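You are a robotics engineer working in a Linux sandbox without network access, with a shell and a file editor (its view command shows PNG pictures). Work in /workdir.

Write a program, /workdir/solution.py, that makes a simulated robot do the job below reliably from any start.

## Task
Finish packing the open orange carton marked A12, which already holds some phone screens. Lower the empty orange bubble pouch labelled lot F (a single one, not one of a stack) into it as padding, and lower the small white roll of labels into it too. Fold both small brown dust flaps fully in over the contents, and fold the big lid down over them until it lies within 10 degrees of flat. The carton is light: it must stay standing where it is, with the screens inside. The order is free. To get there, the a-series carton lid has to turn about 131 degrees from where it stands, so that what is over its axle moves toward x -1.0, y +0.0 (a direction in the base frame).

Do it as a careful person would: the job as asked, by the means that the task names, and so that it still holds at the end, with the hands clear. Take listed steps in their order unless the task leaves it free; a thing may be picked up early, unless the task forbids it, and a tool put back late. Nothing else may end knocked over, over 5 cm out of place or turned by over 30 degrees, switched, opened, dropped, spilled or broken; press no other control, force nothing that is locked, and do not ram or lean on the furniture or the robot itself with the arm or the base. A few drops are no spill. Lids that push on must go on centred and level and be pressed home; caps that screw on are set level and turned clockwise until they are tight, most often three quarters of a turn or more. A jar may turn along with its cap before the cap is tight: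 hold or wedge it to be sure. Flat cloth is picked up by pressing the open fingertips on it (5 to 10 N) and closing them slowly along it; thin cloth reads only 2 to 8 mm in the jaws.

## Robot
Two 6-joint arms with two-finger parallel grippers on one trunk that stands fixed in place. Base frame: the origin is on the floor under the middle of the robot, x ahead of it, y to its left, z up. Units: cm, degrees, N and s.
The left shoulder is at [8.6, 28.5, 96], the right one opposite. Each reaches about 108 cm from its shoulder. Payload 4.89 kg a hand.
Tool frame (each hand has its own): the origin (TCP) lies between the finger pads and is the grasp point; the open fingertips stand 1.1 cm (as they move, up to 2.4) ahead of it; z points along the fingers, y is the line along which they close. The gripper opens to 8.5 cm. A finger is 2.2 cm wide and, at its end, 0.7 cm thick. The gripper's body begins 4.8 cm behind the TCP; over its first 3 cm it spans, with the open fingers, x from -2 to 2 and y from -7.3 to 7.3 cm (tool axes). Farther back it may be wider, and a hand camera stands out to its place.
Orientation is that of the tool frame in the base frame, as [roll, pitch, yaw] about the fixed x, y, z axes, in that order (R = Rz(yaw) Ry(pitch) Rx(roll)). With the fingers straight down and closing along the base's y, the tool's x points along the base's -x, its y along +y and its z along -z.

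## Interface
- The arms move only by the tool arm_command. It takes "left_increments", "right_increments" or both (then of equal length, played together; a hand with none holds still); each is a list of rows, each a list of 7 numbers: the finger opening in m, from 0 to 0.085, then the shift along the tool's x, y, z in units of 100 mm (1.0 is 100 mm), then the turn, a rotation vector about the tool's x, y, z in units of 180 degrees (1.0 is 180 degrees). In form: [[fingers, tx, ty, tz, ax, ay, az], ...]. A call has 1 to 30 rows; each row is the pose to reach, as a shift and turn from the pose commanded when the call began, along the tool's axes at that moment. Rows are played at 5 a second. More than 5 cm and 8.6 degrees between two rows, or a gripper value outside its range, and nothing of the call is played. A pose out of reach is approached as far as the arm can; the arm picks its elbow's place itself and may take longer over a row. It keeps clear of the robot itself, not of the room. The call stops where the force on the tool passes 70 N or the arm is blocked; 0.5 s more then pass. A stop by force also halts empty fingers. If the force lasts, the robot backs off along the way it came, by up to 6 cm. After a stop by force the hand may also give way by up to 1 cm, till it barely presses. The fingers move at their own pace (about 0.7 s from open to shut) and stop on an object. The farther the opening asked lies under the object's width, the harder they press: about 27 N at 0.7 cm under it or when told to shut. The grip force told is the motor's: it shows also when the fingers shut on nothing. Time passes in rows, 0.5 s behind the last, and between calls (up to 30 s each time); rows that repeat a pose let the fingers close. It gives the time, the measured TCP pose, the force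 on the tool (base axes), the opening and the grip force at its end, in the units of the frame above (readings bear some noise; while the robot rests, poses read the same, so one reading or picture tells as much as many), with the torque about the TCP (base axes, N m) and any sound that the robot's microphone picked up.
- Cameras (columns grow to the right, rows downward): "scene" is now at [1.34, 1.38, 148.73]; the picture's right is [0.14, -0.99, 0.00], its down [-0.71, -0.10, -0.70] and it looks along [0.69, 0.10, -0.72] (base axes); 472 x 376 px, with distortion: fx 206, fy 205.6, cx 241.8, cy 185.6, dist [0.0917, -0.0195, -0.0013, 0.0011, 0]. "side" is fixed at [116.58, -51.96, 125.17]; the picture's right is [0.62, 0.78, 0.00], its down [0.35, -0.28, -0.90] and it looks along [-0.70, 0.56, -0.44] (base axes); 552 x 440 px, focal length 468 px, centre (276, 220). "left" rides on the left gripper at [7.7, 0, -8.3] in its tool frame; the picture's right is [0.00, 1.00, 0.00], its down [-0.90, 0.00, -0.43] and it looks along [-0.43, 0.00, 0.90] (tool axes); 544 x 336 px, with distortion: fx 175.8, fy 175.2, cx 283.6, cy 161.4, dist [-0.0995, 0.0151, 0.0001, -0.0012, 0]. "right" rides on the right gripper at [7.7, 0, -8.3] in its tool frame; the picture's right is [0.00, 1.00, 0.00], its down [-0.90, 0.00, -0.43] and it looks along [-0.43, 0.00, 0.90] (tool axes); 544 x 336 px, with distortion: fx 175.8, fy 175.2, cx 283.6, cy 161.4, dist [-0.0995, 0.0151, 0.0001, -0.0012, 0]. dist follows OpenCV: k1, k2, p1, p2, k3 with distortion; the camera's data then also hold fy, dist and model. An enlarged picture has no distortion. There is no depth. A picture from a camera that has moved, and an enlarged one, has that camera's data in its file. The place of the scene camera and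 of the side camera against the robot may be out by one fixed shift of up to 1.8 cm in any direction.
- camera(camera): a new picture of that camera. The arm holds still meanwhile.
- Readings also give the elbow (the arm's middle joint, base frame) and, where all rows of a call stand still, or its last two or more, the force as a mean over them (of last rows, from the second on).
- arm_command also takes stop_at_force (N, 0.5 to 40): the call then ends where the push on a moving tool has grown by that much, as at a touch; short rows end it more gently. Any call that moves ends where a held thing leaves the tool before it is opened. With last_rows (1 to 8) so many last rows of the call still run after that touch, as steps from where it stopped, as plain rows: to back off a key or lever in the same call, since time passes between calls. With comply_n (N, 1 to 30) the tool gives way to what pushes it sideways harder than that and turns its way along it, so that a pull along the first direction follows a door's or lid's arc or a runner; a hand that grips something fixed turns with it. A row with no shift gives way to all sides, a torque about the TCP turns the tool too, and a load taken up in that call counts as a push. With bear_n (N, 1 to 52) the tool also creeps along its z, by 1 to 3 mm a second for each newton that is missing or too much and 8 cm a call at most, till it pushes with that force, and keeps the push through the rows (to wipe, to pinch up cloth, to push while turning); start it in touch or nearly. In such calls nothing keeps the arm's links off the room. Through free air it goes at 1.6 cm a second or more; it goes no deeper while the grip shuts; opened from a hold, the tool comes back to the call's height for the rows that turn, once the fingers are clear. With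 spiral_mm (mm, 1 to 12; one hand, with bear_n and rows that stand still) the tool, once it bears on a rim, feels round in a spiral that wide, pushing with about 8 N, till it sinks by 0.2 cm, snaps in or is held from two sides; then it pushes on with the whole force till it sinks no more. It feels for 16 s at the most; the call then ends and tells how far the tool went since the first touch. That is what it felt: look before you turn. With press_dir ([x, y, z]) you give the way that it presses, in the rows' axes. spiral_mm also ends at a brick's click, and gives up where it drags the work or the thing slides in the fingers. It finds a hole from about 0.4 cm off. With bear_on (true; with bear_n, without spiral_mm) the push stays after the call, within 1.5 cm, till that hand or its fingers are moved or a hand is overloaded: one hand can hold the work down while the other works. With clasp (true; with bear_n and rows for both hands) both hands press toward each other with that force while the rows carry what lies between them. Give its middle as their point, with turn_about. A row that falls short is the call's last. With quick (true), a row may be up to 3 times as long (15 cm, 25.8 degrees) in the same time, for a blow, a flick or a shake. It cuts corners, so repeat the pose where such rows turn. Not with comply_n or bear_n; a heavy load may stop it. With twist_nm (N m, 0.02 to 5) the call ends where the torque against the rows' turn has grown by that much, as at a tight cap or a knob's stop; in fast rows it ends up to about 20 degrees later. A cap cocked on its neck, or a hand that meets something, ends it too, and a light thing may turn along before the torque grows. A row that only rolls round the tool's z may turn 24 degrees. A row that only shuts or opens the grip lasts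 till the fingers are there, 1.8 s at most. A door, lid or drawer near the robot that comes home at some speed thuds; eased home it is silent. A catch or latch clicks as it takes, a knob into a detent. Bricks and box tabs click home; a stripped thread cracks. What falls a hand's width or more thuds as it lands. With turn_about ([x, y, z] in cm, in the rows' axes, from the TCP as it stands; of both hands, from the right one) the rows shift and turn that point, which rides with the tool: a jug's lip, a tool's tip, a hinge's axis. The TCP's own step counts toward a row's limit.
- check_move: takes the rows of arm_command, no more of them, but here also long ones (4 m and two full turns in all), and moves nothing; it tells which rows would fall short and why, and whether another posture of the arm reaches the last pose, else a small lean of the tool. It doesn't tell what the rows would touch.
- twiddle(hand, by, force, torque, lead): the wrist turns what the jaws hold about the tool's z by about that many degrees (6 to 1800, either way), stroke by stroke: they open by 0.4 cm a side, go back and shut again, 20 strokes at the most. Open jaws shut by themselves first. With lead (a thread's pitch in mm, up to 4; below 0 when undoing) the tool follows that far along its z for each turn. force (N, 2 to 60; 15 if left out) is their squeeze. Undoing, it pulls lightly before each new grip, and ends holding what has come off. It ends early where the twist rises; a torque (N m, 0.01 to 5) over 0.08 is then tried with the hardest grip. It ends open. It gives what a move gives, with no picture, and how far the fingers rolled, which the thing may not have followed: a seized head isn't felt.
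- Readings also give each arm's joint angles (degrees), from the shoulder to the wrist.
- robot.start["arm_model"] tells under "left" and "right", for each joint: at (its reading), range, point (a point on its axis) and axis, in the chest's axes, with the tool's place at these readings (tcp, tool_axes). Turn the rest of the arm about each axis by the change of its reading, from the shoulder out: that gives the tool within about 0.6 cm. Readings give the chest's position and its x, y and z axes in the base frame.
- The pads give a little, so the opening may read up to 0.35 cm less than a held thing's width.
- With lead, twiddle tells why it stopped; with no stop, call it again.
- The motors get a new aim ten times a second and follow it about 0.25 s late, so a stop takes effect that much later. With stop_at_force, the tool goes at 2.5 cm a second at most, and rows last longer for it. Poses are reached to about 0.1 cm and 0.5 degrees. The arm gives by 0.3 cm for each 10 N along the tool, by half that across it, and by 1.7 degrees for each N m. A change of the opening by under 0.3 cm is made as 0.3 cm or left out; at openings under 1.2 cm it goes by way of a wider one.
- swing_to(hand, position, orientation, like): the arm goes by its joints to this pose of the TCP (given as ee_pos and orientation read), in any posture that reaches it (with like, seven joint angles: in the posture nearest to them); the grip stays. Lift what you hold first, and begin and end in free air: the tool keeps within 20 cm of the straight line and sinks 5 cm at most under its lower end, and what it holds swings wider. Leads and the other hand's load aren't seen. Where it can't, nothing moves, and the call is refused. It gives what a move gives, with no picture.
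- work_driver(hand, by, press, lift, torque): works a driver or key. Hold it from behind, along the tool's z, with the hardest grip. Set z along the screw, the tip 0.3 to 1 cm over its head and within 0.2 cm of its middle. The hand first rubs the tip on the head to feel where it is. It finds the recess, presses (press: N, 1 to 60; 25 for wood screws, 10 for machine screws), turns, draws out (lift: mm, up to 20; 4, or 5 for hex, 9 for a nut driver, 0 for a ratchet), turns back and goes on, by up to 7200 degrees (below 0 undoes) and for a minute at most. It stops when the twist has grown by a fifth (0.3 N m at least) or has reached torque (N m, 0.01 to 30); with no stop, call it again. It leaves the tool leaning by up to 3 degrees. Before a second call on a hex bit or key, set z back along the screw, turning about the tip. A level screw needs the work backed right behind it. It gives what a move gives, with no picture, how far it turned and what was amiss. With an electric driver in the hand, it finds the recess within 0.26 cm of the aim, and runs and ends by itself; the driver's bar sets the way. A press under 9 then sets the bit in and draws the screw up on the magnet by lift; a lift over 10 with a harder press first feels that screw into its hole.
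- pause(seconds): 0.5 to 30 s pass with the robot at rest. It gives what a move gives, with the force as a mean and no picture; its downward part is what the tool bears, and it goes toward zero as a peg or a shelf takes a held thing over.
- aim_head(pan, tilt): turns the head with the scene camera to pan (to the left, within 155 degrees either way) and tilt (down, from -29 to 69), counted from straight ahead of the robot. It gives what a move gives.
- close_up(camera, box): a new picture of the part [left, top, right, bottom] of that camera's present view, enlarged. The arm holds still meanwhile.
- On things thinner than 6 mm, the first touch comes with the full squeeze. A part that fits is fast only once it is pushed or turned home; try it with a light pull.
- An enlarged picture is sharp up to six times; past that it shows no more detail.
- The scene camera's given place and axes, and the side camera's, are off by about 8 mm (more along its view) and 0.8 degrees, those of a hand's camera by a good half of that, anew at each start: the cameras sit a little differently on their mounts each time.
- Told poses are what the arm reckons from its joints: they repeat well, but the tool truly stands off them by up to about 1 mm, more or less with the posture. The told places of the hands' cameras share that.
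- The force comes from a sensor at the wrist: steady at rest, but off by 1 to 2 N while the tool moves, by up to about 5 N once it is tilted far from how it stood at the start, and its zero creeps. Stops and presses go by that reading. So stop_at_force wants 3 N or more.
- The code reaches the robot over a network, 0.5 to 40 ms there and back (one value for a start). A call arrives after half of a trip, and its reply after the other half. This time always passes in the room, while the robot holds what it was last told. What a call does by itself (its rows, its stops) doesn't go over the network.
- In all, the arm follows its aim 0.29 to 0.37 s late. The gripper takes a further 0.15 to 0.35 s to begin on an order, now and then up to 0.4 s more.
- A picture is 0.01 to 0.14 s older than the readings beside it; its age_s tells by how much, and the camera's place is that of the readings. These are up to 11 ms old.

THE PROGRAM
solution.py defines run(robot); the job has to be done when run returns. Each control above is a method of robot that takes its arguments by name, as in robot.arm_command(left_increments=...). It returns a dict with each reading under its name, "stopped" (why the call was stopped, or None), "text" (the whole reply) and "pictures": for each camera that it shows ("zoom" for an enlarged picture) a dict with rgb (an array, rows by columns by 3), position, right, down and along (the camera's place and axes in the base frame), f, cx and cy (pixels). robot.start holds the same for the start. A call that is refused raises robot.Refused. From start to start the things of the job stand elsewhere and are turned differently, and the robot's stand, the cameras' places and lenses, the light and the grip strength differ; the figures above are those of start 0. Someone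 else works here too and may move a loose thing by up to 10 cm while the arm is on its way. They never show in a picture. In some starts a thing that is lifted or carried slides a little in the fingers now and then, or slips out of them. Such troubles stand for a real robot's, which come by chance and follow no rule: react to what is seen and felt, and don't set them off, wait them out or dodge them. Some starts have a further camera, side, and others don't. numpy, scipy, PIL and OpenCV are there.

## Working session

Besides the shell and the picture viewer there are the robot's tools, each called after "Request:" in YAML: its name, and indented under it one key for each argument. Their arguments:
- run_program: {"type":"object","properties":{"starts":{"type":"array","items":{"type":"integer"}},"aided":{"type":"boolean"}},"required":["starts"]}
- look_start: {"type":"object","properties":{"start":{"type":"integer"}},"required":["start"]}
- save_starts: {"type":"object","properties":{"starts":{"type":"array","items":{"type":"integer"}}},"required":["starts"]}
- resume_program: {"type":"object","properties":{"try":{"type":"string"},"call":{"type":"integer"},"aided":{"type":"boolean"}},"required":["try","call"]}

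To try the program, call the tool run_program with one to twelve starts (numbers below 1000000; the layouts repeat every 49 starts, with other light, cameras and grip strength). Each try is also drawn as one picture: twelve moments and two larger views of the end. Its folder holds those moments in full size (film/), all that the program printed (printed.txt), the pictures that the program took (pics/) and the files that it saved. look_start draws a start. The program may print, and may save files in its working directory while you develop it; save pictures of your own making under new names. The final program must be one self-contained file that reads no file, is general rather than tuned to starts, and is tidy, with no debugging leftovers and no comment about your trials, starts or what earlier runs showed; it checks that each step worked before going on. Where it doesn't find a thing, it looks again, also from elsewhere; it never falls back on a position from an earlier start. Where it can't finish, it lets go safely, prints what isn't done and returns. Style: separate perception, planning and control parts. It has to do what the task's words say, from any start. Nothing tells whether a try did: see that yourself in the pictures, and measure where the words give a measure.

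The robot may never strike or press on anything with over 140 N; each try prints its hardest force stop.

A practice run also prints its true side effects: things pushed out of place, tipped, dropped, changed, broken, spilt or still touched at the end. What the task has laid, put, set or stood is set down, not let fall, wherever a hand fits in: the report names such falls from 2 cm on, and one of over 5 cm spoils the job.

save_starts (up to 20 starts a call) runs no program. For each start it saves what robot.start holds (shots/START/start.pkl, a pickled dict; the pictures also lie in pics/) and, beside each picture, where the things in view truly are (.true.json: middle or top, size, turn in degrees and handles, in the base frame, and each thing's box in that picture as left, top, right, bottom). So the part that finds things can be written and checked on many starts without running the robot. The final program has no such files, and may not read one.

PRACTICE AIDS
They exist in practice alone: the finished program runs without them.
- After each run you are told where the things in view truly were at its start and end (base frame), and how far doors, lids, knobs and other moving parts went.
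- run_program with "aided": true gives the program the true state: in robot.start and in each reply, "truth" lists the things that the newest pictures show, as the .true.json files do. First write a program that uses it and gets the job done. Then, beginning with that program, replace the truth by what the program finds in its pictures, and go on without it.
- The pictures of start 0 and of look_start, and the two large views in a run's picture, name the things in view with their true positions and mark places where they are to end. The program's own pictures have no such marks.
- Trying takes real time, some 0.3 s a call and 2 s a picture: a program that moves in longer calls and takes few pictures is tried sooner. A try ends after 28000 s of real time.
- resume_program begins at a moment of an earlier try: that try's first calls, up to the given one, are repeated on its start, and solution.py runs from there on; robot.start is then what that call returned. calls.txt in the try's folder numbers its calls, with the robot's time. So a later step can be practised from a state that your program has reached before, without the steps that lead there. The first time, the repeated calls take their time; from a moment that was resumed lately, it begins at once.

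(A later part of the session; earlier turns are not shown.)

```bash
cd /workdir; mkdir -p dev; cat > dev/summ.py <<'E'
import json,pickle,glob,numpy as np
def truth(i):
    d={}
    for f in glob.glob(f'shots/{i}/pics/*.true.json'):
        for t in json.load(open(f))['things']: d.setdefault(t['name'],t)
    return d
if __name__=='__main__':
  names=set()
  for i in range(49):
    d=truth(i); s=pickle.load(open(f'shots/{i}/start.pkl','rb'))
    names|=set(d)
    c=d['tuck-top a-series carton']; p=d.get('lot f pouch'); r=d.get('small label roll'); l=d['a-series carton lid']
    co=np.array(p['corners']); e=co[1]-co[0]; e2=co[2]-co[1]
    print(i,'C',c['centre'],c['size'],c['yaw'],'ax',l['axis'][:2],'lid',l['now'],d['near dust flap of the a-series carton']['now'],d['far dust flap of the a-series carton']['now'],'| P',p['centre'],round(np.linalg.norm(e),1),round(np.linalg.norm(e2),1),round(np.degrees(np.arctan2(e2[1],e2[0]))),'| R',r['centre'],r['size'][1:],'lamp',d.get('lamp head',{}).get('centre'), 'side' in s['pictures'])
  print(names)
E
python3 dev/summ.py; python3 - <<'E'
import pickle
for i in range(0,49,3):
    s=pickle.load(open(f'/workdir/shots/{i}/start.pkl','rb'))
    print(i,s['left_ee_pos'],s['right_ee_pos'],s['chest position'],s['head pan, tilt'],s['arm_model']['left']['point'][0],[(c,p['rgb'].shape[:2],round(p['f'])) for c,p in s['pictures'].items()], s['pictures']['scene']['position'])
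E
```

```text
0 C [68.9, 12.8, 80.1] [10.2, 19.1, 10.3] 0.0 ax [0.01, 1.0] lid 135.4 142.1 142.1 | P [83.9, -20.5, 75.4] 9.4 18.2 -105 | R [66.9, -27.1, 76.8] [8.0, 3.6] lamp [80.1, -32.5, 128.8] True
1 C [64.4, 11.2, 80.1] [10.2, 19.1, 10.3] 0.0 ax [-0.01, 1.0] lid 135.4 142.1 142.1 | P [78.9, -20.5, 75.4] 9.4 18.2 -105 | R [68.4, -5.2, 76.8] [8.0, 3.6] lamp None True
2 C [75.0, 15.0, 80.1] [10.2, 19.1, 10.3] 0.0 ax [0.0, 1.0] lid 135.4 142.1 142.1 | P [83.9, -15.5, 75.4] 9.4 18.2 -105 | R [67.8, -16.4, 76.8] [8.0, 3.6] lamp None True
3 C [75.0, 15.0, 80.1] [10.2, 19.1, 10.3] 0.0 ax [0.0, 1.0] lid 135.4 142.1 142.1 | P [83.9, -15.5, 75.4] 9.4 18.2 -105 | R [64.4, -15.0, 76.8] [8.0, 3.6] lamp [80.1, -27.5, 128.8] True
4 C [80.0, 5.0, 80.1] [10.2, 19.1, 10.3] 0.0 ax [0.0, 1.0] lid 135.4 142.1 142.1 | P [88.9, -25.5, 75.4] 9.4 18.2 -105 | R [68.4, 1.1, 76.8] [8.0, 3.6] lamp [85.1, -37.5, 128.8] True
5 C [70.0, 10.0, 80.1] [10.2, 19.1, 10.3] 0.0 ax [0.0, 1.0] lid 135.4 142.1 142.1 | P [78.9, -20.5, 75.4] 9.4 18.2 -105 | R [62.1, -6.8, 76.8] [8.0, 3.6] lamp None True
6 C [75.0, 5.0, 80.1] [10.2, 19.1, 10.3] 0.0 ax [0.0, 1.0] lid 135.4 142.1 142.1 | P [83.9, -25.5, 75.4] 9.4 18.2 -105 | R [67.7, -30.9, 76.8] [8.0, 3.6] lamp [80.1, -37.5, 128.8] True
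7 C [73.2, 9.1, 80.1] [10.2, 19.1, 10.3] 90.0 ax [-1.0, -0.01] lid 135.4 142.1 142.1 | P [83.9, -15.5, 75.4] 9.4 18.2 -105 | R [64.3, -19.1, 76.8] [8.0, 3.6] lamp [80.1, -27.5, 128.8] True
8 C [80.0, 10.0, 80.1] [10.2, 19.1, 10.3] 0.0 ax [0.0, 1.0] lid 135.4 142.1 142.1 | P [88.9, -20.5, 75.4] 9.4 18.2 -105 | R [75.7, -30.2, 76.8] [8.0, 3.6] lamp [85.1, -32.5, 128.8] True
9 C [80.0, 5.0, 80.1] [10.2, 19.1, 10.3] 0.0 ax [0.0, 1.0] lid 135.4 142.1 142.1 | P [88.9, -25.5, 75.4] 9.4 18.2 -105 | R [71.2, -10.5, 76.8] [8.0, 3.6] lamp None True
10 C [75.0, 15.0, 80.1] [10.2, 19.1, 10.3] 0.0 ax [0.0, 1.0] lid 135.4 142.1 142.1 | P [83.9, -15.5, 75.4] 9.4 18.2 -105 | R [70.9, -11.4, 76.8] [8.0, 3.6] lamp [80.1, -27.5, 128.8] True
11 C [80.0, 10.0, 80.1] [10.2, 19.1, 10.3] 0.0 ax [0.0, 1.0] lid 135.4 142.1 142.1 | P [88.9, -20.5, 75.4] 9.4 18.2 -105 | R [70.4, -11.1, 76.8] [8.0, 3.6] lamp [85.1, -32.5, 128.8] True
12 C [75.0, 10.0, 80.1] [10.2, 19.1, 10.3] 0.0 ax [0.0, 1.0] lid 135.4 142.1 142.1 | P [83.9, -20.5, 75.4] 9.4 18.2 -105 | R [66.7, -17.8, 76.8] [8.0, 3.6] lamp None True
13 C [75.0, 15.0, 80.1] [10.2, 19.1, 10.3] 0.0 ax [0.0, 1.0] lid 135.4 142.1 142.1 | P [83.9, -15.5, 75.4] 9.4 18.2 -105 | R [63.0, -5.3, 76.8] [8.0, 3.6] lamp None True
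14 C [75.0, 10.0, 80.1] [10.2, 19.1, 10.3] 0.0 ax [0.0, 1.0] lid 135.4 142.1 142.1 | P [83.9, -20.5, 75.4] 9.4 18.2 -105 | R [71.3, -16.5, 76.8] [8.0, 3.6] lamp [80.1, -32.5, 128.8] True
15 C [70.0, 10.0, 80.1] [10.2, 19.1, 10.3] 0.0 ax [0.0, 1.0] lid 135.4 142.1 142.1 | P [78.9, -20.5, 75.4] 9.4 18.2 -105 | R [62.1, -5.0, 76.8] [8.0, 3.6] lamp [75.1, -32.5, 128.8] True
16 C [75.0, 10.0, 80.1] [10.2, 19.1, 10.3] 0.0 ax [0.0, 1.0] lid 135.4 142.1 142.1 | P [83.9, -20.5, 75.4] 9.4 18.2 -105 | R [63.8, -6.8, 76.8] [8.0, 3.6] lamp [80.1, -32.5, 128.8] True
17 C [75.0, 15.0, 80.1] [10.2, 19.1, 10.3] 0.0 ax [0.0, 1.0] lid 135.4 142.1 142.1 | P [83.9, -15.5, 75.4] 9.4 18.2 -105 | R [69.2, -22.3, 76.8] [8.0, 3.6] lamp [80.1, -27.5, 128.8] True
18 C [70.0, 10.0, 80.1] [10.2, 19.1, 10.3] 0.0 ax [0.0, 1.0] lid 135.4 142.1 142.1 | P [78.9, -20.5, 75.4] 9.4 18.2 -105 | R [58.1, -7.4, 76.8] [8.0, 3.6] lamp [75.1, -32.5, 128.8] True
19 C [75.0, 5.0, 80.1] [10.2, 19.1, 10.3] 0.0 ax [0.0, 1.0] lid 135.4 142.1 142.1 | P [83.9, -25.5, 75.4] 9.4 18.2 -105 | R [70.2, -21.7, 76.8] [8.0, 3.6] lamp None True
20 C [70.0, 15.0, 80.1] [10.2, 19.1, 10.3] 0.0 ax [0.0, 1.0] lid 135.4 142.1 142.1 | P [78.9, -15.5, 75.4] 9.4 18.2 -105 | R [65.9, -13.0, 76.8] [8.0, 3.6] lamp None True
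21 C [75.0, 10.0, 80.1] [10.2, 19.1, 10.3] 0.0 ax [0.0, 1.0] lid 135.4 142.1 142.1 | P [83.9, -20.5, 75.4] 9.4 18.2 -105 | R [63.9, -17.7, 76.8] [8.0, 3.6] lamp [80.1, -32.5, 128.8] True
22 C [70.0, 10.0, 80.1] [10.2, 19.1, 10.3] 0.0 ax [0.0, 1.0] lid 135.4 142.1 142.1 | P [78.9, -20.5, 75.4] 9.4 18.2 -105 | R [62.4, -27.7, 76.8] [8.0, 3.6] lamp None True
23 C [80.0, 5.0, 80.1] [10.2, 19.1, 10.3] 0.0 ax [0.0, 1.0] lid 135.4 142.1 142.1 | P [88.9, -25.5, 75.4] 9.4 18.2 -105 | R [73.0, -28.8, 76.8] [8.0, 3.6] lamp [85.1, -37.5, 128.8] True
24 C [70.0, 10.0, 80.1] [10.2, 19.1, 10.3] 0.0 ax [0.0, 1.0] lid 135.4 142.1 142.1 | P [78.9, -20.5, 75.4] 9.4 18.2 -105 | R [59.7, -16.4, 76.8] [8.0, 3.6] lamp [75.1, -32.5, 128.8] True
25 C [75.0, 10.0, 80.1] [10.2, 19.1, 10.3] 0.0 ax [0.0, 1.0] lid 135.4 142.1 142.1 | P [83.9, -20.5, 75.4] 9.4 18.2 -105 | R [67.0, -24.6, 76.8] [8.0, 3.6] lamp None True
26 C [75.0, 10.0, 80.1] [10.2, 19.1, 10.3] 0.0 ax [0.0, 1.0] lid 135.4 142.1 142.1 | P [83.9, -20.5, 75.4] 9.4 18.2 -105 | R [66.9, -19.3, 76.8] [8.0, 3.6] lamp [80.1, -32.5, 128.8] True
27 C [75.0, 10.0, 80.1] [10.2, 19.1, 10.3] 0.0 ax [0.0, 1.0] lid 135.4 142.1 142.1 | P [83.9, -20.5, 75.4] 9.4 18.2 -105 | R [68.6, -10.7, 76.8] [8.0, 3.6] lamp None True
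28 C [80.0, 10.0, 80.1] [10.2, 19.1, 10.3] 0.0 ax [0.0, 1.0] lid 135.4 142.1 142.1 | P [88.9, -20.5, 75.4] 9.4 18.2 -105 | R [69.2, -6.6, 76.8] [8.0, 3.6] lamp [85.1, -32.5, 128.8] True
29 C [70.0, 5.0, 80.1] [10.2, 19.1, 10.3] 0.0 ax [0.0, 1.0] lid 135.4 142.1 142.1 | P [78.9, -25.5, 75.4] 9.4 18.2 -105 | R [59.9, -27.0, 76.8] [8.0, 3.6] lamp [75.1, -37.5, 128.8] True
30 C [80.0, 5.0, 80.1] [10.2, 19.1, 10.3] 0.0 ax [0.0, 1.0] lid 135.4 142.1 142.1 | P [88.9, -25.5, 75.4] 9.4 18.2 -105 | R [70.5, -12.8, 76.8] [8.0, 3.6] lamp [85.1, -37.5, 128.8] True
31 C [80.0, 10.0, 80.1] [10.2, 19.1, 10.3] 0.0 ax [0.0, 1.0] lid 135.4 142.1 142.1 | P [88.9, -20.5, 75.4] 9.4 18.2 -105 | R [69.4, -10.8, 76.8] [8.0, 3.6] lamp [85.1, -32.5, 128.8] True
32 C [70.0, 10.0, 80.1] [10.2, 19.1, 10.3] 0.0 ax [0.0, 1.0] lid 135.4 142.1 142.1 | P [78.9, -20.5, 75.4] 9.4 18.2 -105 | R [65.5, -12.7, 76.8] [8.0, 3.6] lamp [75.1, -32.5, 128.8] True
33 C [70.0, 5.0, 80.1] [10.2, 19.1, 10.3] 0.0 ax [0.0, 1.0] lid 135.4 142.1 142.1 | P [78.9, -25.5, 75.4] 9.4 18.2 -105 | R [60.6, -29.5, 76.8] [8.0, 3.6] lamp [75.1, -37.5, 128.8] True
34 C [75.0, 15.0, 80.1] [10.2, 19.1, 10.3] 0.0 ax [0.0, 1.0] lid 135.4 142.1 142.1 | P [83.9, -15.5, 75.4] 9.4 18.2 -105 | R [65.1, -10.7, 76.8] [8.0, 3.6] lamp None True
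35 C [82.8, -10.2, 80.1] [10.2, 19.1, 10.3] 90.0 ax [-1.0, 0.01] lid 135.4 142.1 142.1 | P [88.9, -25.5, 75.4] 9.4 18.2 -105 | R [70.2, -31.7, 76.8] [8.0, 3.6] lamp [85.1, -37.5, 128.8] True
36 C [75.0, 5.0, 80.1] [10.2, 19.1, 10.3] 0.0 ax [0.0, 1.0] lid 135.4 142.1 142.1 | P [83.9, -25.5, 75.4] 9.4 18.2 -105 | R [70.5, -17.4, 76.8] [8.0, 3.6] lamp [80.1, -37.5, 128.8] True
37 C [70.0, 10.0, 80.1] [10.2, 19.1, 10.3] 0.0 ax [0.0, 1.0] lid 135.4 142.1 142.1 | P [78.9, -20.5, 75.4] 9.4 18.2 -105 | R [63.5, -25.5, 76.8] [8.0, 3.6] lamp [75.1, -32.5, 128.8] True
38 C [70.0, 10.0, 80.1] [10.2, 19.1, 10.3] 0.0 ax [0.0, 1.0] lid 135.4 142.1 142.1 | P [78.9, -20.5, 75.4] 9.4 18.2 -105 | R [62.6, -21.7, 76.8] [8.0, 3.6] lamp [75.1, -32.5, 128.8] True
39 C [75.0, 10.0, 80.1] [10.2, 19.1, 10.3] 0.0 ax [0.0, 1.0] lid 135.4 142.1 142.1 | P [83.9, -20.5, 75.4] 9.4 18.2 -105 | R [69.2, -10.2, 76.8] [8.0, 3.6] lamp None True
40 C [75.0, 5.0, 80.1] [10.2, 19.1, 10.3] 0.0 ax [0.0, 1.0] lid 135.4 142.1 142.1 | P [83.9, -25.5, 75.4] 9.4 18.2 -105 | R [70.8, -14.4, 76.8] [8.0, 3.6] lamp [80.1, -37.5, 128.8] True
41 C [75.0, 5.0, 80.1] [10.2, 19.1, 10.3] 0.0 ax [0.0, 1.0] lid 135.4 142.1 142.1 | P [83.9, -25.5, 75.4] 9.4 18.2 -105 | R [63.6, -12.6, 76.8] [8.0, 3.6] lamp [80.1, -37.5, 128.8] True
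42 C [80.0, 10.0, 80.1] [10.2, 19.1, 10.3] 0.0 ax [0.0, 1.0] lid 135.4 142.1 142.1 | P [88.9, -20.5, 75.4] 9.4 18.2 -105 | R [76.7, -25.2, 76.8] [8.0, 3.6] lamp [85.1, -32.5, 128.8] True
43 C [70.0, 5.0, 80.1] [10.2, 19.1, 10.3] 0.0 ax [0.0, 1.0] lid 135.4 142.1 142.1 | P [78.9, -25.5, 75.4] 9.4 18.2 -105 | R [61.9, -17.4, 76.8] [8.0, 3.6] lamp None True
44 C [76.0, -6.2, 80.1] [10.2, 19.1, 10.3] -180.0 ax [0.01, -1.0] lid 135.4 142.1 142.1 | P [88.9, -20.5, 75.4] 9.4 18.2 -105 | R [74.6, -22.9, 76.8] [8.0, 3.6] lamp [85.1, -32.5, 128.8] True
45 C [77.2, 15.9, 80.1] [10.2, 19.1, 10.3] -179.0 ax [0.01, -1.0] lid 135.4 142.1 142.1 | P [83.9, -20.5, 75.4] 9.4 18.2 -105 | R [65.6, -26.4, 76.8] [8.0, 3.6] lamp None True
46 C [80.0, 15.0, 80.1] [10.2, 19.1, 10.3] 0.0 ax [0.0, 1.0] lid 135.4 142.1 142.1 | P [88.9, -15.5, 75.4] 9.4 18.2 -105 | R [76.8, -13.4, 76.8] [8.0, 3.6] lamp None True
47 C [80.0, 15.0, 80.1] [10.2, 19.1, 10.3] 0.0 ax [0.0, 1.0] lid 135.4 142.1 142.1 | P [88.9, -15.5, 75.4] 9.4 18.2 -105 | R [74.1, -26.7, 76.8] [8.0, 3.6] lamp [85.1, -27.5, 128.8] True
48 C [75.0, 10.0, 80.1] [10.2, 19.1, 10.3] 0.0 ax [0.0, 1.0] lid 135.4 142.1 142.1 | P [83.9, -20.5, 75.4] 9.4 18.2 -105 | R [65.5, -30.5, 76.8] [8.0, 3.6] lamp [80.1, -32.5, 128.8] True
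{'lamp head', 'lamp switch', 'lot f phone screen', 'protective film', 'sponge', 'near dust flap of the a-series carton', 'a-series carton tuck flap', 'microfibre cloth', 'a-series carton lid', 'small label roll', 'far dust flap of the a-series carton', 'rubber band', 'lot f pouch', 'tuck-top a-series carton'}
0 [56.08, 38.05, 110.58] [53.58, -16.45, 107.88] [0.0, 0.01, 96.0] [7.9, 45.9] [6.0, 42.0, 0.0] [('scene', (376, 472), 206), ('right', (336, 544), 176), ('left', (336, 544), 176), ('side', (440, 552), 468)] [  1.34   1.38 148.73]
3 [64.54, 40.25, 112.46] [61.22, -21.4, 111.25] [-0.01, -0.0, 96.0] [12.2, 34.8] [6.0, 42.0, 0.0] [('scene', (376, 472), 177), ('right', (336, 544), 176), ('left', (336, 544), 176), ('side', (440, 552), 604)] [  2.3    2.35 150.8 ]
6 [50.83, 23.69, 116.92] [57.74, -20.86, 115.46] [-0.01, 0.0, 96.0] [-11.5, 43.2] [6.0, 42.0, 0.0] [('scene', (376, 472), 178), ('right', (336, 544), 176), ('left', (336, 544), 176), ('side', (440, 552), 498)] [  1.53  -2.07 149.2 ]
9 [51.02, 23.25, 110.21] [51.0, -23.3, 111.49] [-0.01, 0.01, 96.0] [-6.6, 42.6] [6.0, 42.0, 0.0] [('scene', (376, 472), 224), ('right', (336, 544), 176), ('left', (336, 544), 176), ('side', (440, 552), 604)] [  1.74  -1.19 149.32]
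12 [50.37, 24.62, 113.47] [59.64, -25.66, 109.71] [0.02, 0.0, 96.01] [-9.2, 47.7] [6.0, 42.0, 0.0] [('scene', (376, 472), 211), ('right', (336, 544), 176), ('left', (336, 544), 176), ('side', (440, 552), 557)] [  1.09  -1.57 148.42]
15 [49.25, 26.63, 115.05] [53.25, -17.61, 109.77] [0.0, -0.0, 95.99] [-9.5, 42.4] [6.0, 42.0, 0.0] [('scene', (376, 472), 195), ('right', (336, 544), 176), ('left', (336, 544), 176), ('side', (440, 552), 468)] [  1.69  -1.73 149.37]
18 [59.52, 24.74, 108.86] [57.6, -24.71, 116.73] [-0.0, -0.0, 95.99] [-5.6, 45.0] [6.0, 42.0, 0.0] [('scene', (376, 472), 197), ('right', (336, 544), 176), ('left', (336, 544), 176), ('side', (440, 552), 604)] [  1.5   -0.98 148.89]
21 [51.56, 31.88, 116.94] [54.28, -13.98, 112.48] [-0.0, 0.0, 96.01] [-5.9, 37.5] [6.0, 42.0, 0.0] [('scene', (376, 472), 172), ('right', (336, 544), 176), ('left', (336, 544), 176), ('side', (440, 552), 443)] [  2.26  -1.12 150.26]
24 [58.78, 30.37, 113.75] [45.45, -13.76, 118.48] [0.01, 0.01, 96.0] [-8.5, 38.8] [6.0, 42.0, 0.0] [('scene', (376, 472), 225), ('right', (336, 544), 176), ('left', (336, 544), 176), ('side', (440, 552), 469)] [  2.07  -1.59 150.02]
27 [51.3, 30.07, 108.23] [62.32, -21.53, 111.11] [-0.01, -0.0, 96.0] [7.8, 45.7] [6.0, 42.0, 0.0] [('scene', (376, 472), 200), ('right', (336, 544), 176), ('left', (336, 544), 176), ('side', (440, 552), 467)] [  1.37   1.37 148.77]
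30 [51.58, 21.91, 111.39] [53.59, -16.3, 111.51] [-0.01, 0.01, 96.0] [-10.1, 39.2] [6.0, 42.0, 0.0] [('scene', (376, 472), 190), ('right', (336, 544), 176), ('left', (336, 544), 176), ('side', (440, 552), 468)] [  1.99  -1.88 149.95]
33 [53.35, 17.07, 111.95] [52.15, -20.6, 116.21] [0.01, -0.0, 96.0] [-12.1, 45.8] [6.0, 42.0, 0.0] [('scene', (376, 472), 168), ('right', (336, 544), 176), ('left', (336, 544), 176), ('side', (440, 552), 593)] [  1.23  -2.11 148.75]
36 [55.52, 28.37, 109.85] [56.6, -28.53, 108.56] [0.01, -0.0, 96.0] [2.3, 52.1] [6.0, 42.0, 0.0] [('scene', (376, 472), 198), ('right', (336, 544), 176), ('left', (336, 544), 176), ('side', (440, 552), 480)] [  0.64   0.38 147.69]
39 [61.56, 36.42, 109.5] [51.69, -21.59, 117.67] [0.01, 0.0, 95.99] [-1.8, 46.1] [6.0, 42.0, 0.0] [('scene', (376, 472), 177), ('right', (336, 544), 176), ('left', (336, 544), 176), ('side', (440, 552), 583)] [  1.41  -0.32 148.69]
42 [59.78, 36.99, 113.03] [53.29, -17.34, 117.25] [0.0, -0.0, 96.01] [-4.0, 46.7] [6.0, 42.0, 0.0] [('scene', (376, 472), 179), ('right', (336, 544), 176), ('left', (336, 544), 176), ('side', (440, 552), 490)] [  1.32  -0.7  148.58]
45 [52.98, 29.23, 111.14] [46.56, -8.86, 117.0] [-0.01, 0.0, 96.0] [-10.3, 40.7] [6.0, 42.0, 0.0] [('scene', (376, 472), 194), ('right', (336, 544), 176), ('left', (336, 544), 176), ('side', (440, 552), 557)] [  1.84  -1.89 149.66]
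48 [51.11, 23.04, 115.72] [53.08, -17.77, 111.13] [0.0, 0.01, 95.99] [-11.2, 41.1] [6.0, 42.0, 0.0] [('scene', (376, 472), 194), ('right', (336, 544), 176), ('left', (336, 544), 176), ('side', (440, 552), 604)] [  1.77  -2.05 149.6 ]
```

```bash
cd /workdir; cat > dev/mont.py <<'E'
import sys,pickle,numpy as np,cv2
def mont(ims,cols,w=None,labels=None):
    h=max(i.shape[0] for i in ims); W=max(i.shape[1] for i in ims)
    rows=(len(ims)+cols-1)//cols
    o=np.zeros((rows*h,cols*W,3),np.uint8)
    for k,i in enumerate(ims):
        r,c=divmod(k,cols); o[r*h:r*h+i.shape[0],c*W:c*W+i.shape[1]]=i
        if labels: cv2.putText(o,str(labels[k]),(c*W+4,r*h+18),0,0.6,(0,255,255),2)
    return o
if __name__=='__main__':
    cam=sys.argv[1]; ids=[int(a) for a in sys.argv[3:]]
    ims=[pickle.load(open(f'shots/{i}/start.pkl','rb'))['pictures'][cam]['rgb'][:,:,::-1] for i in ids]
    cv2.imwrite(sys.argv[2],mont(ims,3,labels=ids))
E
mkdir -p v; python3 dev/mont.py side v/side1.png 0 1 2 3 4 7 35 44 45;  python3 dev/mont.py scene v/scene1.png 0 1 2 3 4 7 35 44 45; python3 dev/mont.py right v/right1.png 0 1 2 3 4 7 35 44 45
```

```text
(no output)
```

View /workdir/v/side1.png

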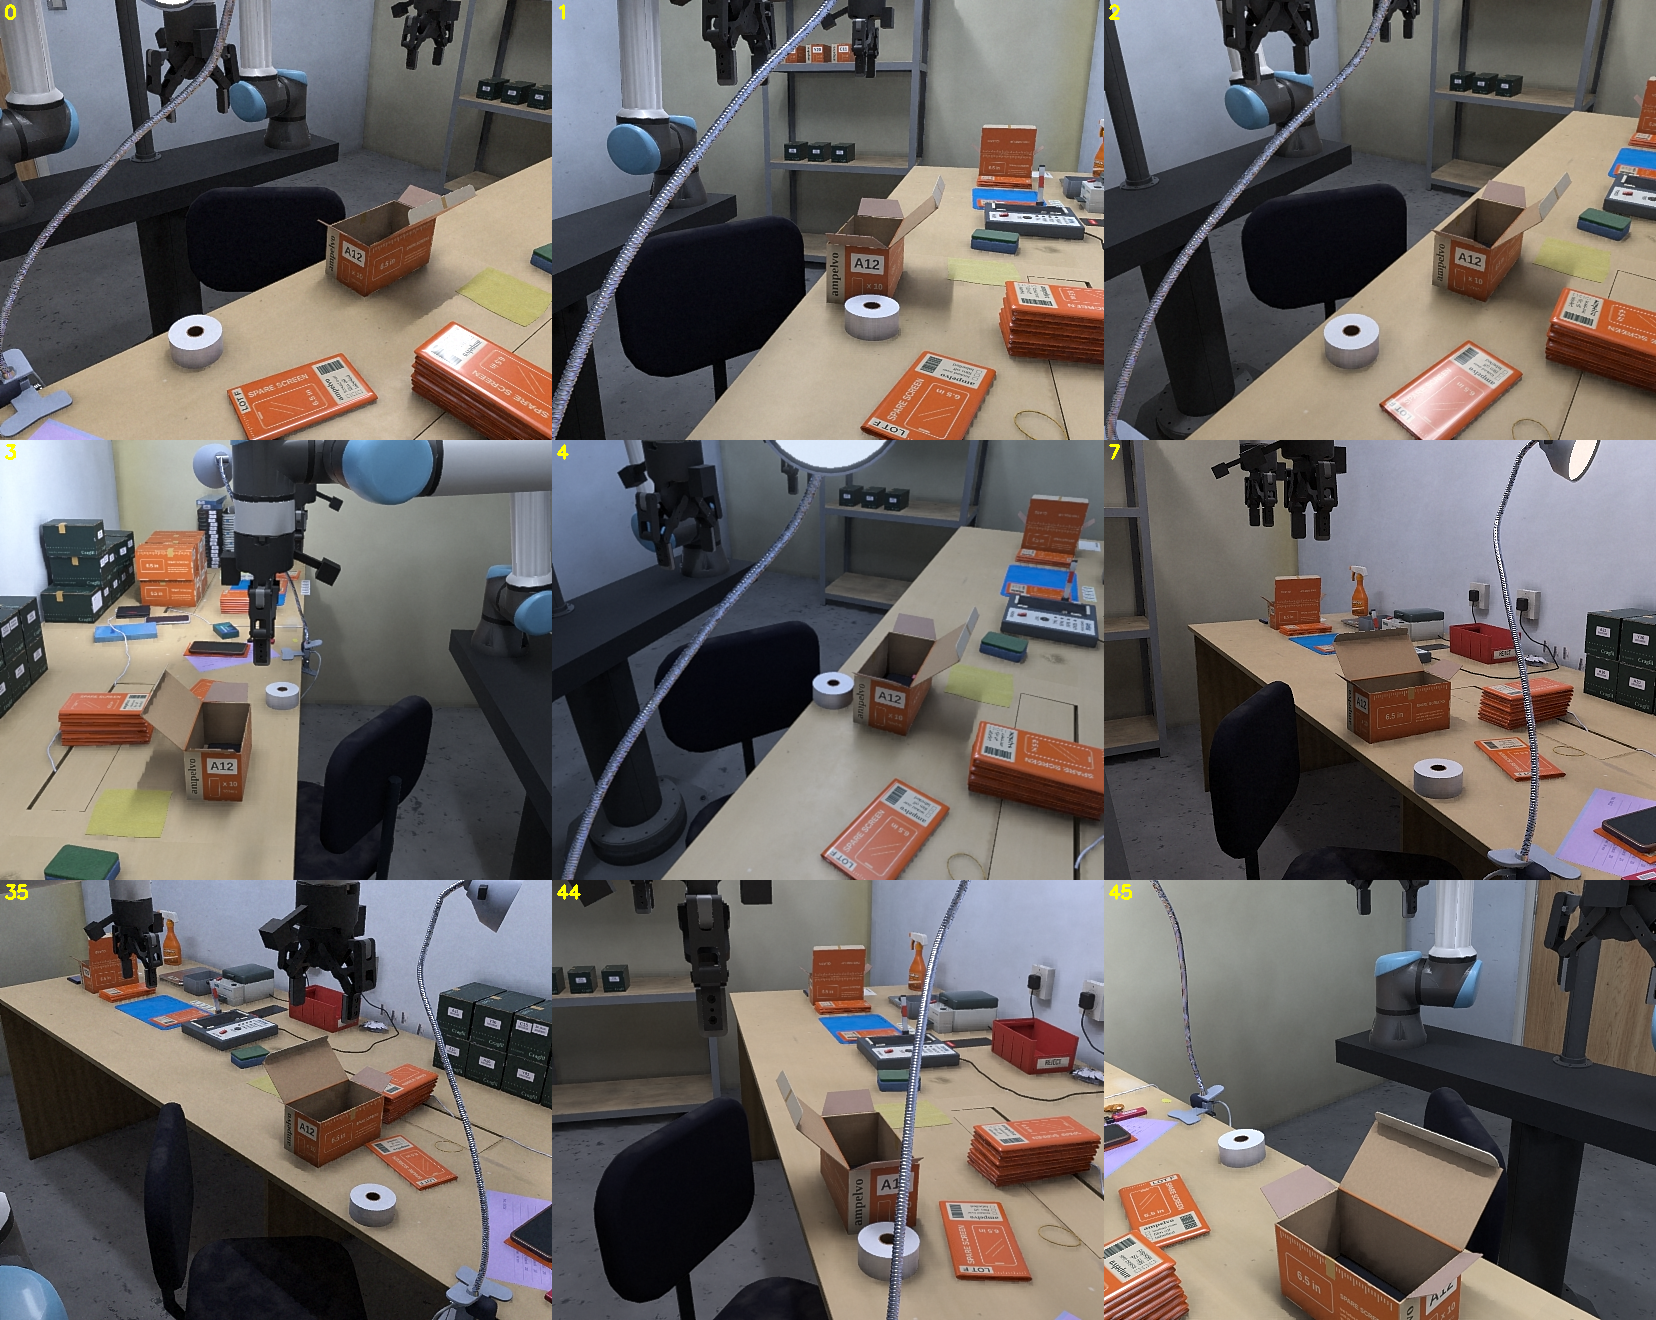

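View /workdir/v/scene1.png

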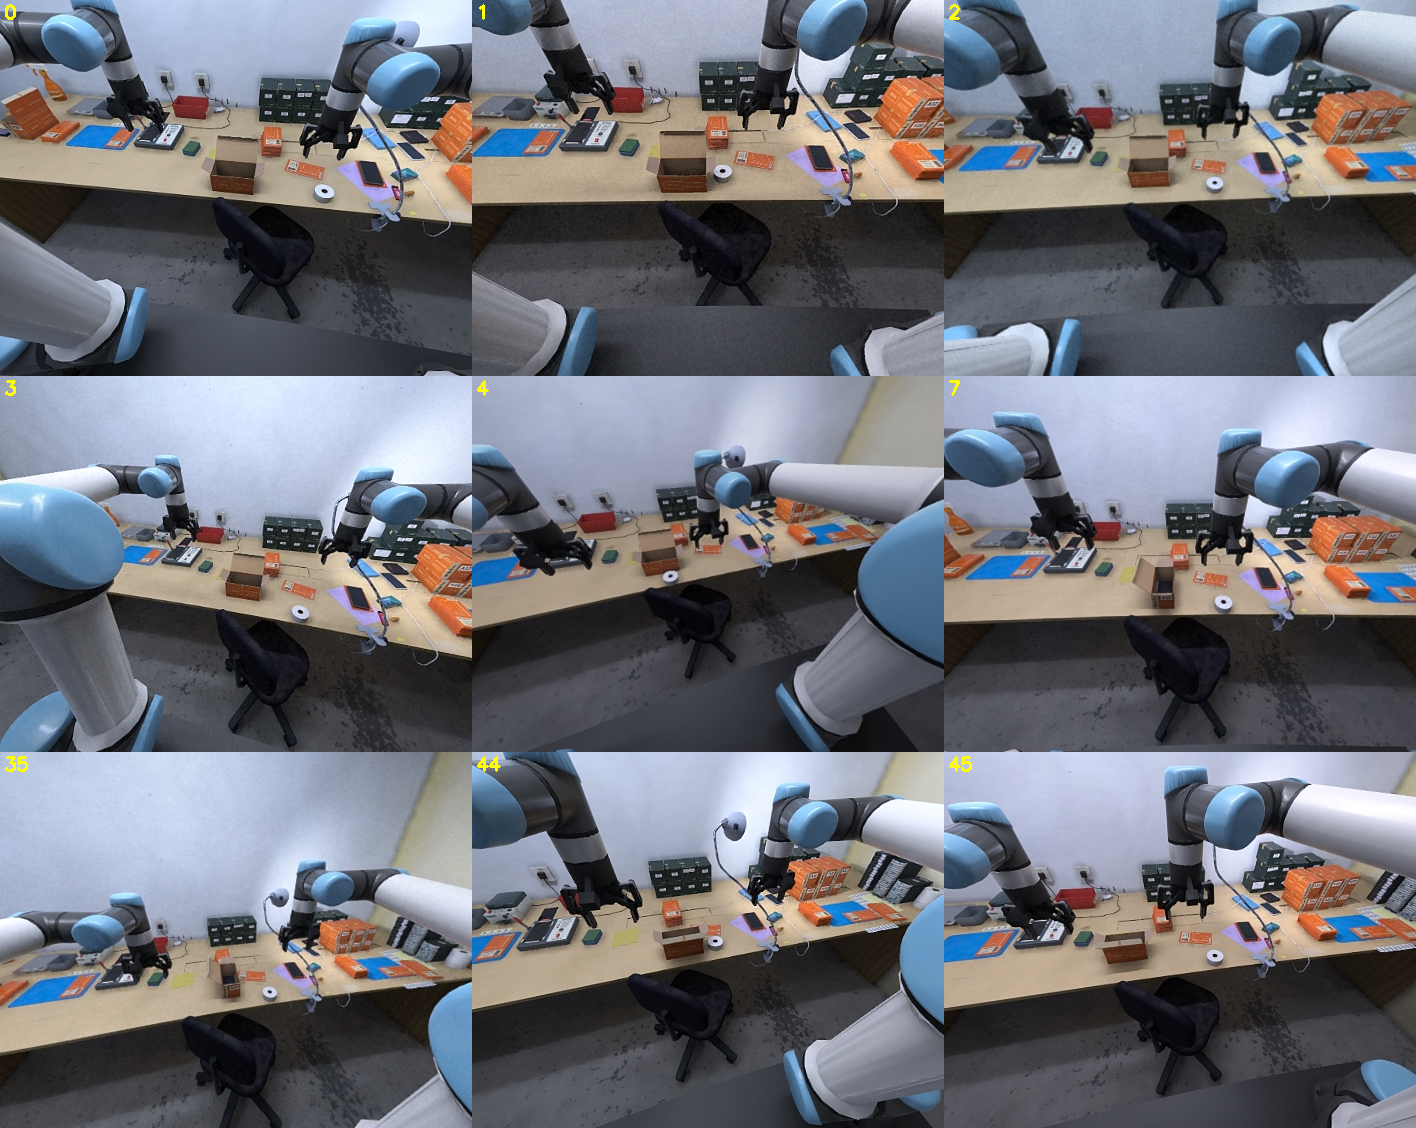

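View /workdir/v/right1.png

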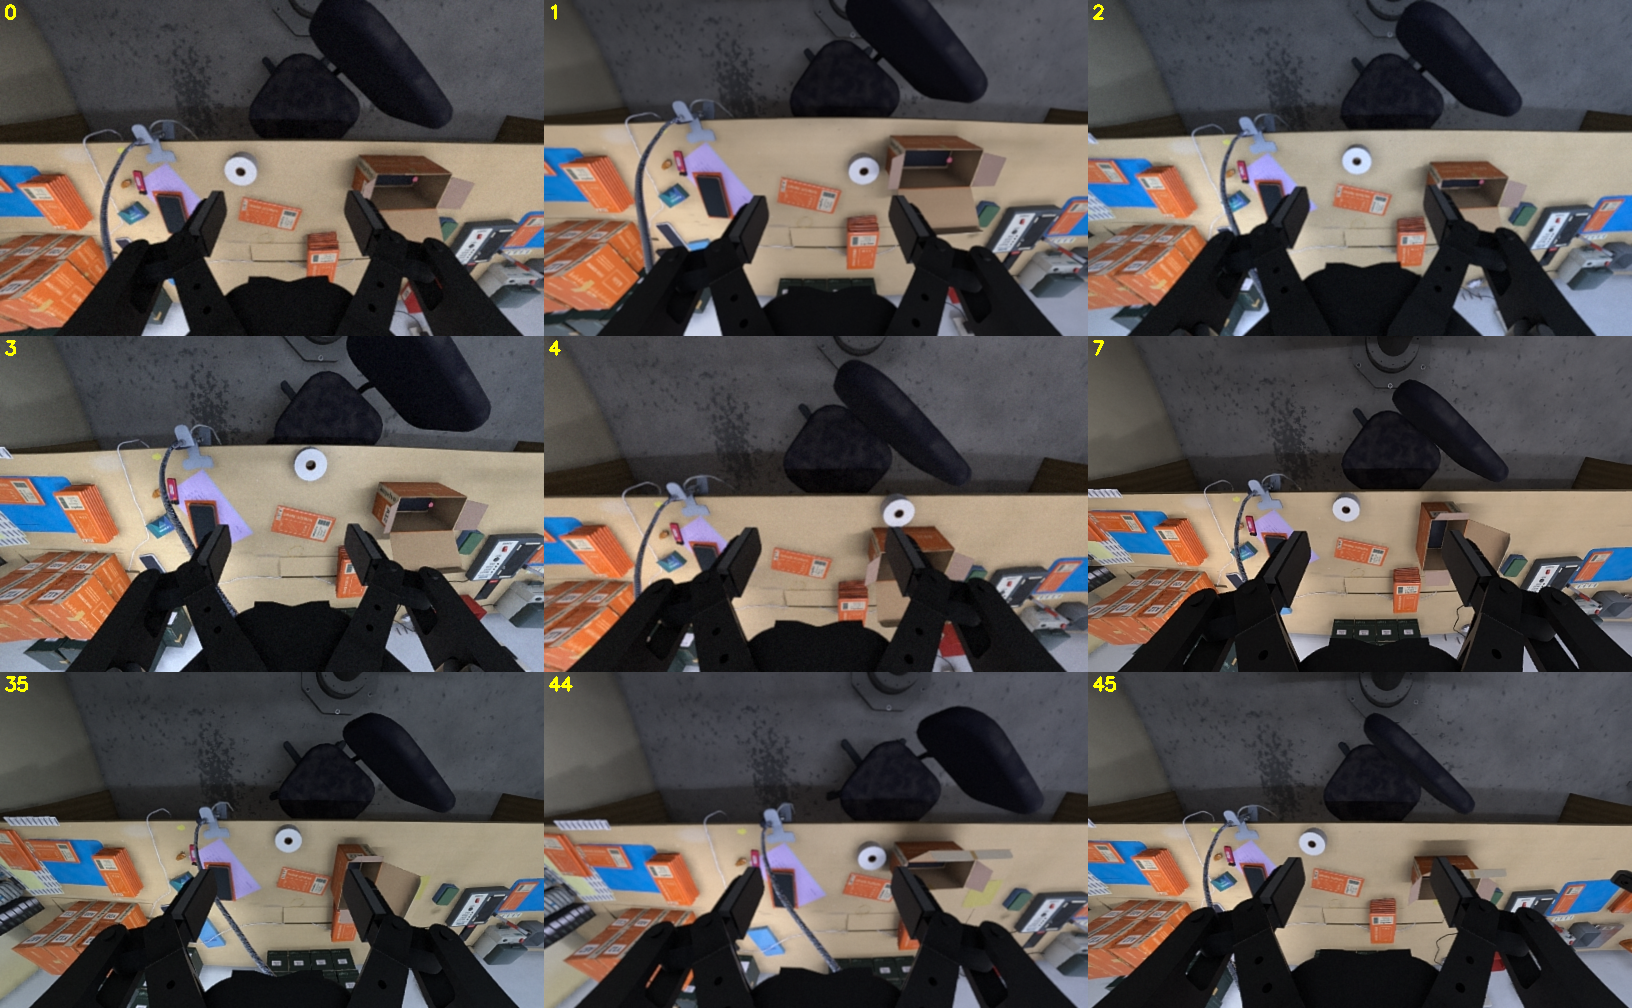

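```bash
cd /workdir; cat > dev/lib0.py <<'E'
import numpy as np, cv2, pickle, time
from scipy.spatial.transform import Rotation as Rot
np.set_printoptions(precision=2, suppress=True, linewidth=160)
X,Y,Z=np.eye(3)
def rot(axis,deg):
    a=np.asarray(axis,float); return Rot.from_rotvec(a/np.linalg.norm(a)*np.radians(deg)).as_matrix()
def down(yaw): return rot(Z,yaw)@np.diag([-1.,1,-1])
def ang(A,B): return np.degrees(np.linalg.norm(Rot.from_matrix(A.T@B).as_rotvec()))
class Bot:
    def __init__(s,robot):
        s.r=robot; s.last=robot.start; s.cmd={}; s.grip={}; s.truth={}; s.n=0
        s.note(robot.start)
        for h in ('left','right'):
            s.cmd[h]=s.pose(h); s.grip[h]=min(8.5,s.last[h+'_width'])
    def note(s,rep):
        if 'left_ee_pos' in rep: s.last=rep
        for t in rep.get('truth',[]) if isinstance(rep.get('truth'),list) else (rep.get('truth') or {}).get('things',[]): s.truth[t['name']]=t
        return rep
    def pose(s,h): return np.array(s.last[h+'_ee_pos'],float),Rot.from_euler('xyz',s.last[h+'_orientation'],degrees=True).as_matrix()
    def force(s,h): return np.array(s.last[h+'_ft_force'])
    def path(s,h,wps,step=4.0,turn=7.0):
        p0,R0=s.cmd[h]; g0=s.grip[h]; out=[]
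        for p,R,g in wps:
            p=p0 if p is None else np.asarray(p,float); R=R0 if R is None else R; g=g0 if g is None else g
            n=max(1,int(np.ceil(max(np.linalg.norm(p-p0)/step,ang(R0,R)/turn)-1e-6)))
            rv=Rot.from_matrix(R0.T@R).as_rotvec()
            for k in range(1,n+1):
                out.append((p0+(p-p0)*k/n,R0@Rot.from_rotvec(rv*k/n).as_matrix(),g0+(g-g0)*k/n))
            p0,R0,g0=p,R,g
        return out
    def rows(s,h,poses):
        p0,R0=s.cmd[h]
        return [[float(np.clip(g/100,0,0.085))]+(R0.T@(p-p0)/10).tolist()+(Rot.from_matrix(R0.T@R).as_rotvec()/np.pi).tolist() for p,R,g in poses]
    def play(s,paths,**kw):
        n=max(len(v) for v in paths.values())
        paths={h:v+[v[-1]]*(n-len(v)) for h,v in paths.items()}
        for i in range(0,n,30):
            rep=s.note(s.r.arm_command(**{h+'_increments':s.rows(h,v[i:i+30]) for h,v in paths.items()},**kw))
            for h,v in paths.items():
                p,R,g=v[i:i+30][-1]; s.grip[h]=g
                mp,mR=s.pose(h)
                s.cmd[h]=(mp,mR) if rep['stopped'] or 'bear_n' in kw or np.linalg.norm(mp-p)>1.0 else (p,R)
            if rep['stopped']: print('  stopped:',rep['stopped']); break
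        return rep
    def go(s,h,p=None,R=None,g=None,step=4.0,turn=7.0,**kw): return s.play({h:s.path(h,[(p,R,g)],step,turn)},**kw)
    def via(s,h,wps,step=4.0,turn=7.0,**kw): return s.play({h:s.path(h,wps,step,turn)},**kw)
    def fingers(s,h,g,n=1,**kw):
        p,R=s.cmd[h]; g0=s.grip[h]
        return s.play({h:[(p,R,g0+(g-g0)*k/n) for k in range(1,n+1)]},**kw)
    def show(s,h,tag=''):
        l=s.last; print(f"{tag} t={l['time']} {h} p={l[h+'_ee_pos']} o={l[h+'_orientation']} F={l[h+'_ft_force']} T={l[h+'_wrist_torque']} w={l[h+'_width']} gf={l[h+'_finger_force']}")
    def pic(s,cam):
        rep=s.note(s.r.camera(camera=cam)); return rep['pictures'][cam]
    def zoom(s,cam,box):
        rep=s.note(s.r.close_up(camera=cam,box=[int(b) for b in box])); return rep['pictures']['zoom']
    def zoom_at(s,cam,P,radius,name=None):
        c=s.pic(cam) if cam in('left','right') else s.r.start.get('pictures',{}).get(cam) or s.cams[cam]
        uv=project(c,np.array([P]))[0]; d=np.dot(np.asarray(P)-c['position'],c['along']); r=radius*c['f']/d
        H,W=c['rgb'].shape[:2]
        z=s.zoom(cam,[max(0,uv[0]-r*1.25),max(0,uv[1]-r),min(W,uv[0]+r*1.25),min(H,uv[1]+r)])
        if name: save(name,z)
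        return z
def save(name,c):
    cv2.imwrite(name+'.png',np.ascontiguousarray(c['rgb'][:,:,::-1])); pickle.dump(c,open(name+'.pkl','wb'))
def project(c,P):
    d=np.asarray(P,float)-c['position']; z=d@c['along']; x=d@c['right']/z; y=d@c['down']/z
    if 'dist' in c:
        k1,k2,p1,p2,k3=c['dist']; r=x*x+y*y; k=1+k1*r+k2*r*r+k3*r**3
        x,y=x*k+2*p1*x*y+p2*(r+2*x*x),y*k+p1*(r+2*y*y)+2*p2*x*y
    return np.stack([c['cx']+c['f']*x,c['cy']+c.get('fy',c['f'])*y],-1)
E
cat > dev/e1.py <<'E'
def run(robot):
    b=Bot(robot)
    print(type(robot.start.get('truth')), [m for m in dir(robot) if not m.startswith('_')])
    T=b.truth
    C=np.array(T['tuck-top a-series carton']['centre']); P=np.array(T['lot f pouch']['centre']); Rr=np.array(T['small label roll']['centre'])
    z=b.zoom_at('side',C+[3,0,4],16,'z_side_carton'); print({k:(v if k!='rgb' else v.shape) for k,v in z.items()})
    z=b.zoom_at('scene',C+[3,0,4],16,'z_scene_carton'); print({k:(v if k!='rgb' else v.shape) for k,v in z.items()})
    b.zoom_at('scene',(P+Rr)/2,20,'z_scene_pouch')
    rep=b.go('left',C+[-3,0,22],down(0)); print(rep['text']); print(list(rep['pictures']))
    z=b.zoom_at('left',C+[3,0,5],14,'z_left_carton'); print({k:(v if k!='rgb' else v.shape) for k,v in z.items()})
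    b.go('left',C+[-8,25,26],down(0))
    b.go('right',[Rr[0],Rr[1],92],down(0)); b.show('right')
    b.zoom_at('right',Rr,7,'z_right_roll')
    b.go('right',[P[0],P[1],88],down(-15)); b.show('right')
    b.zoom_at('right',P,10,'z_right_pouch')
    b.go('right',[P[0],P[1],78.5],down(-15),7); b.show('right')
    rep=b.go('right',[P[0],P[1],75.5],step=0.3,stop_at_force=6); print(rep['text'])
    b.zoom_at('side',P,12,'z_side_p0')
    rep=b.fingers('right',0,n=12,bear_n=8); print(rep['text'])
    b.zoom_at('side',P,12,'z_side_p1')
    b.go('right',[P[0],P[1],82],step=1); b.show('right')
    b.zoom_at('side',P+[0,0,3],12,'z_side_p2')
E
cat dev/lib0.py dev/e1.py > solution.py
```

```text
(no output)
```

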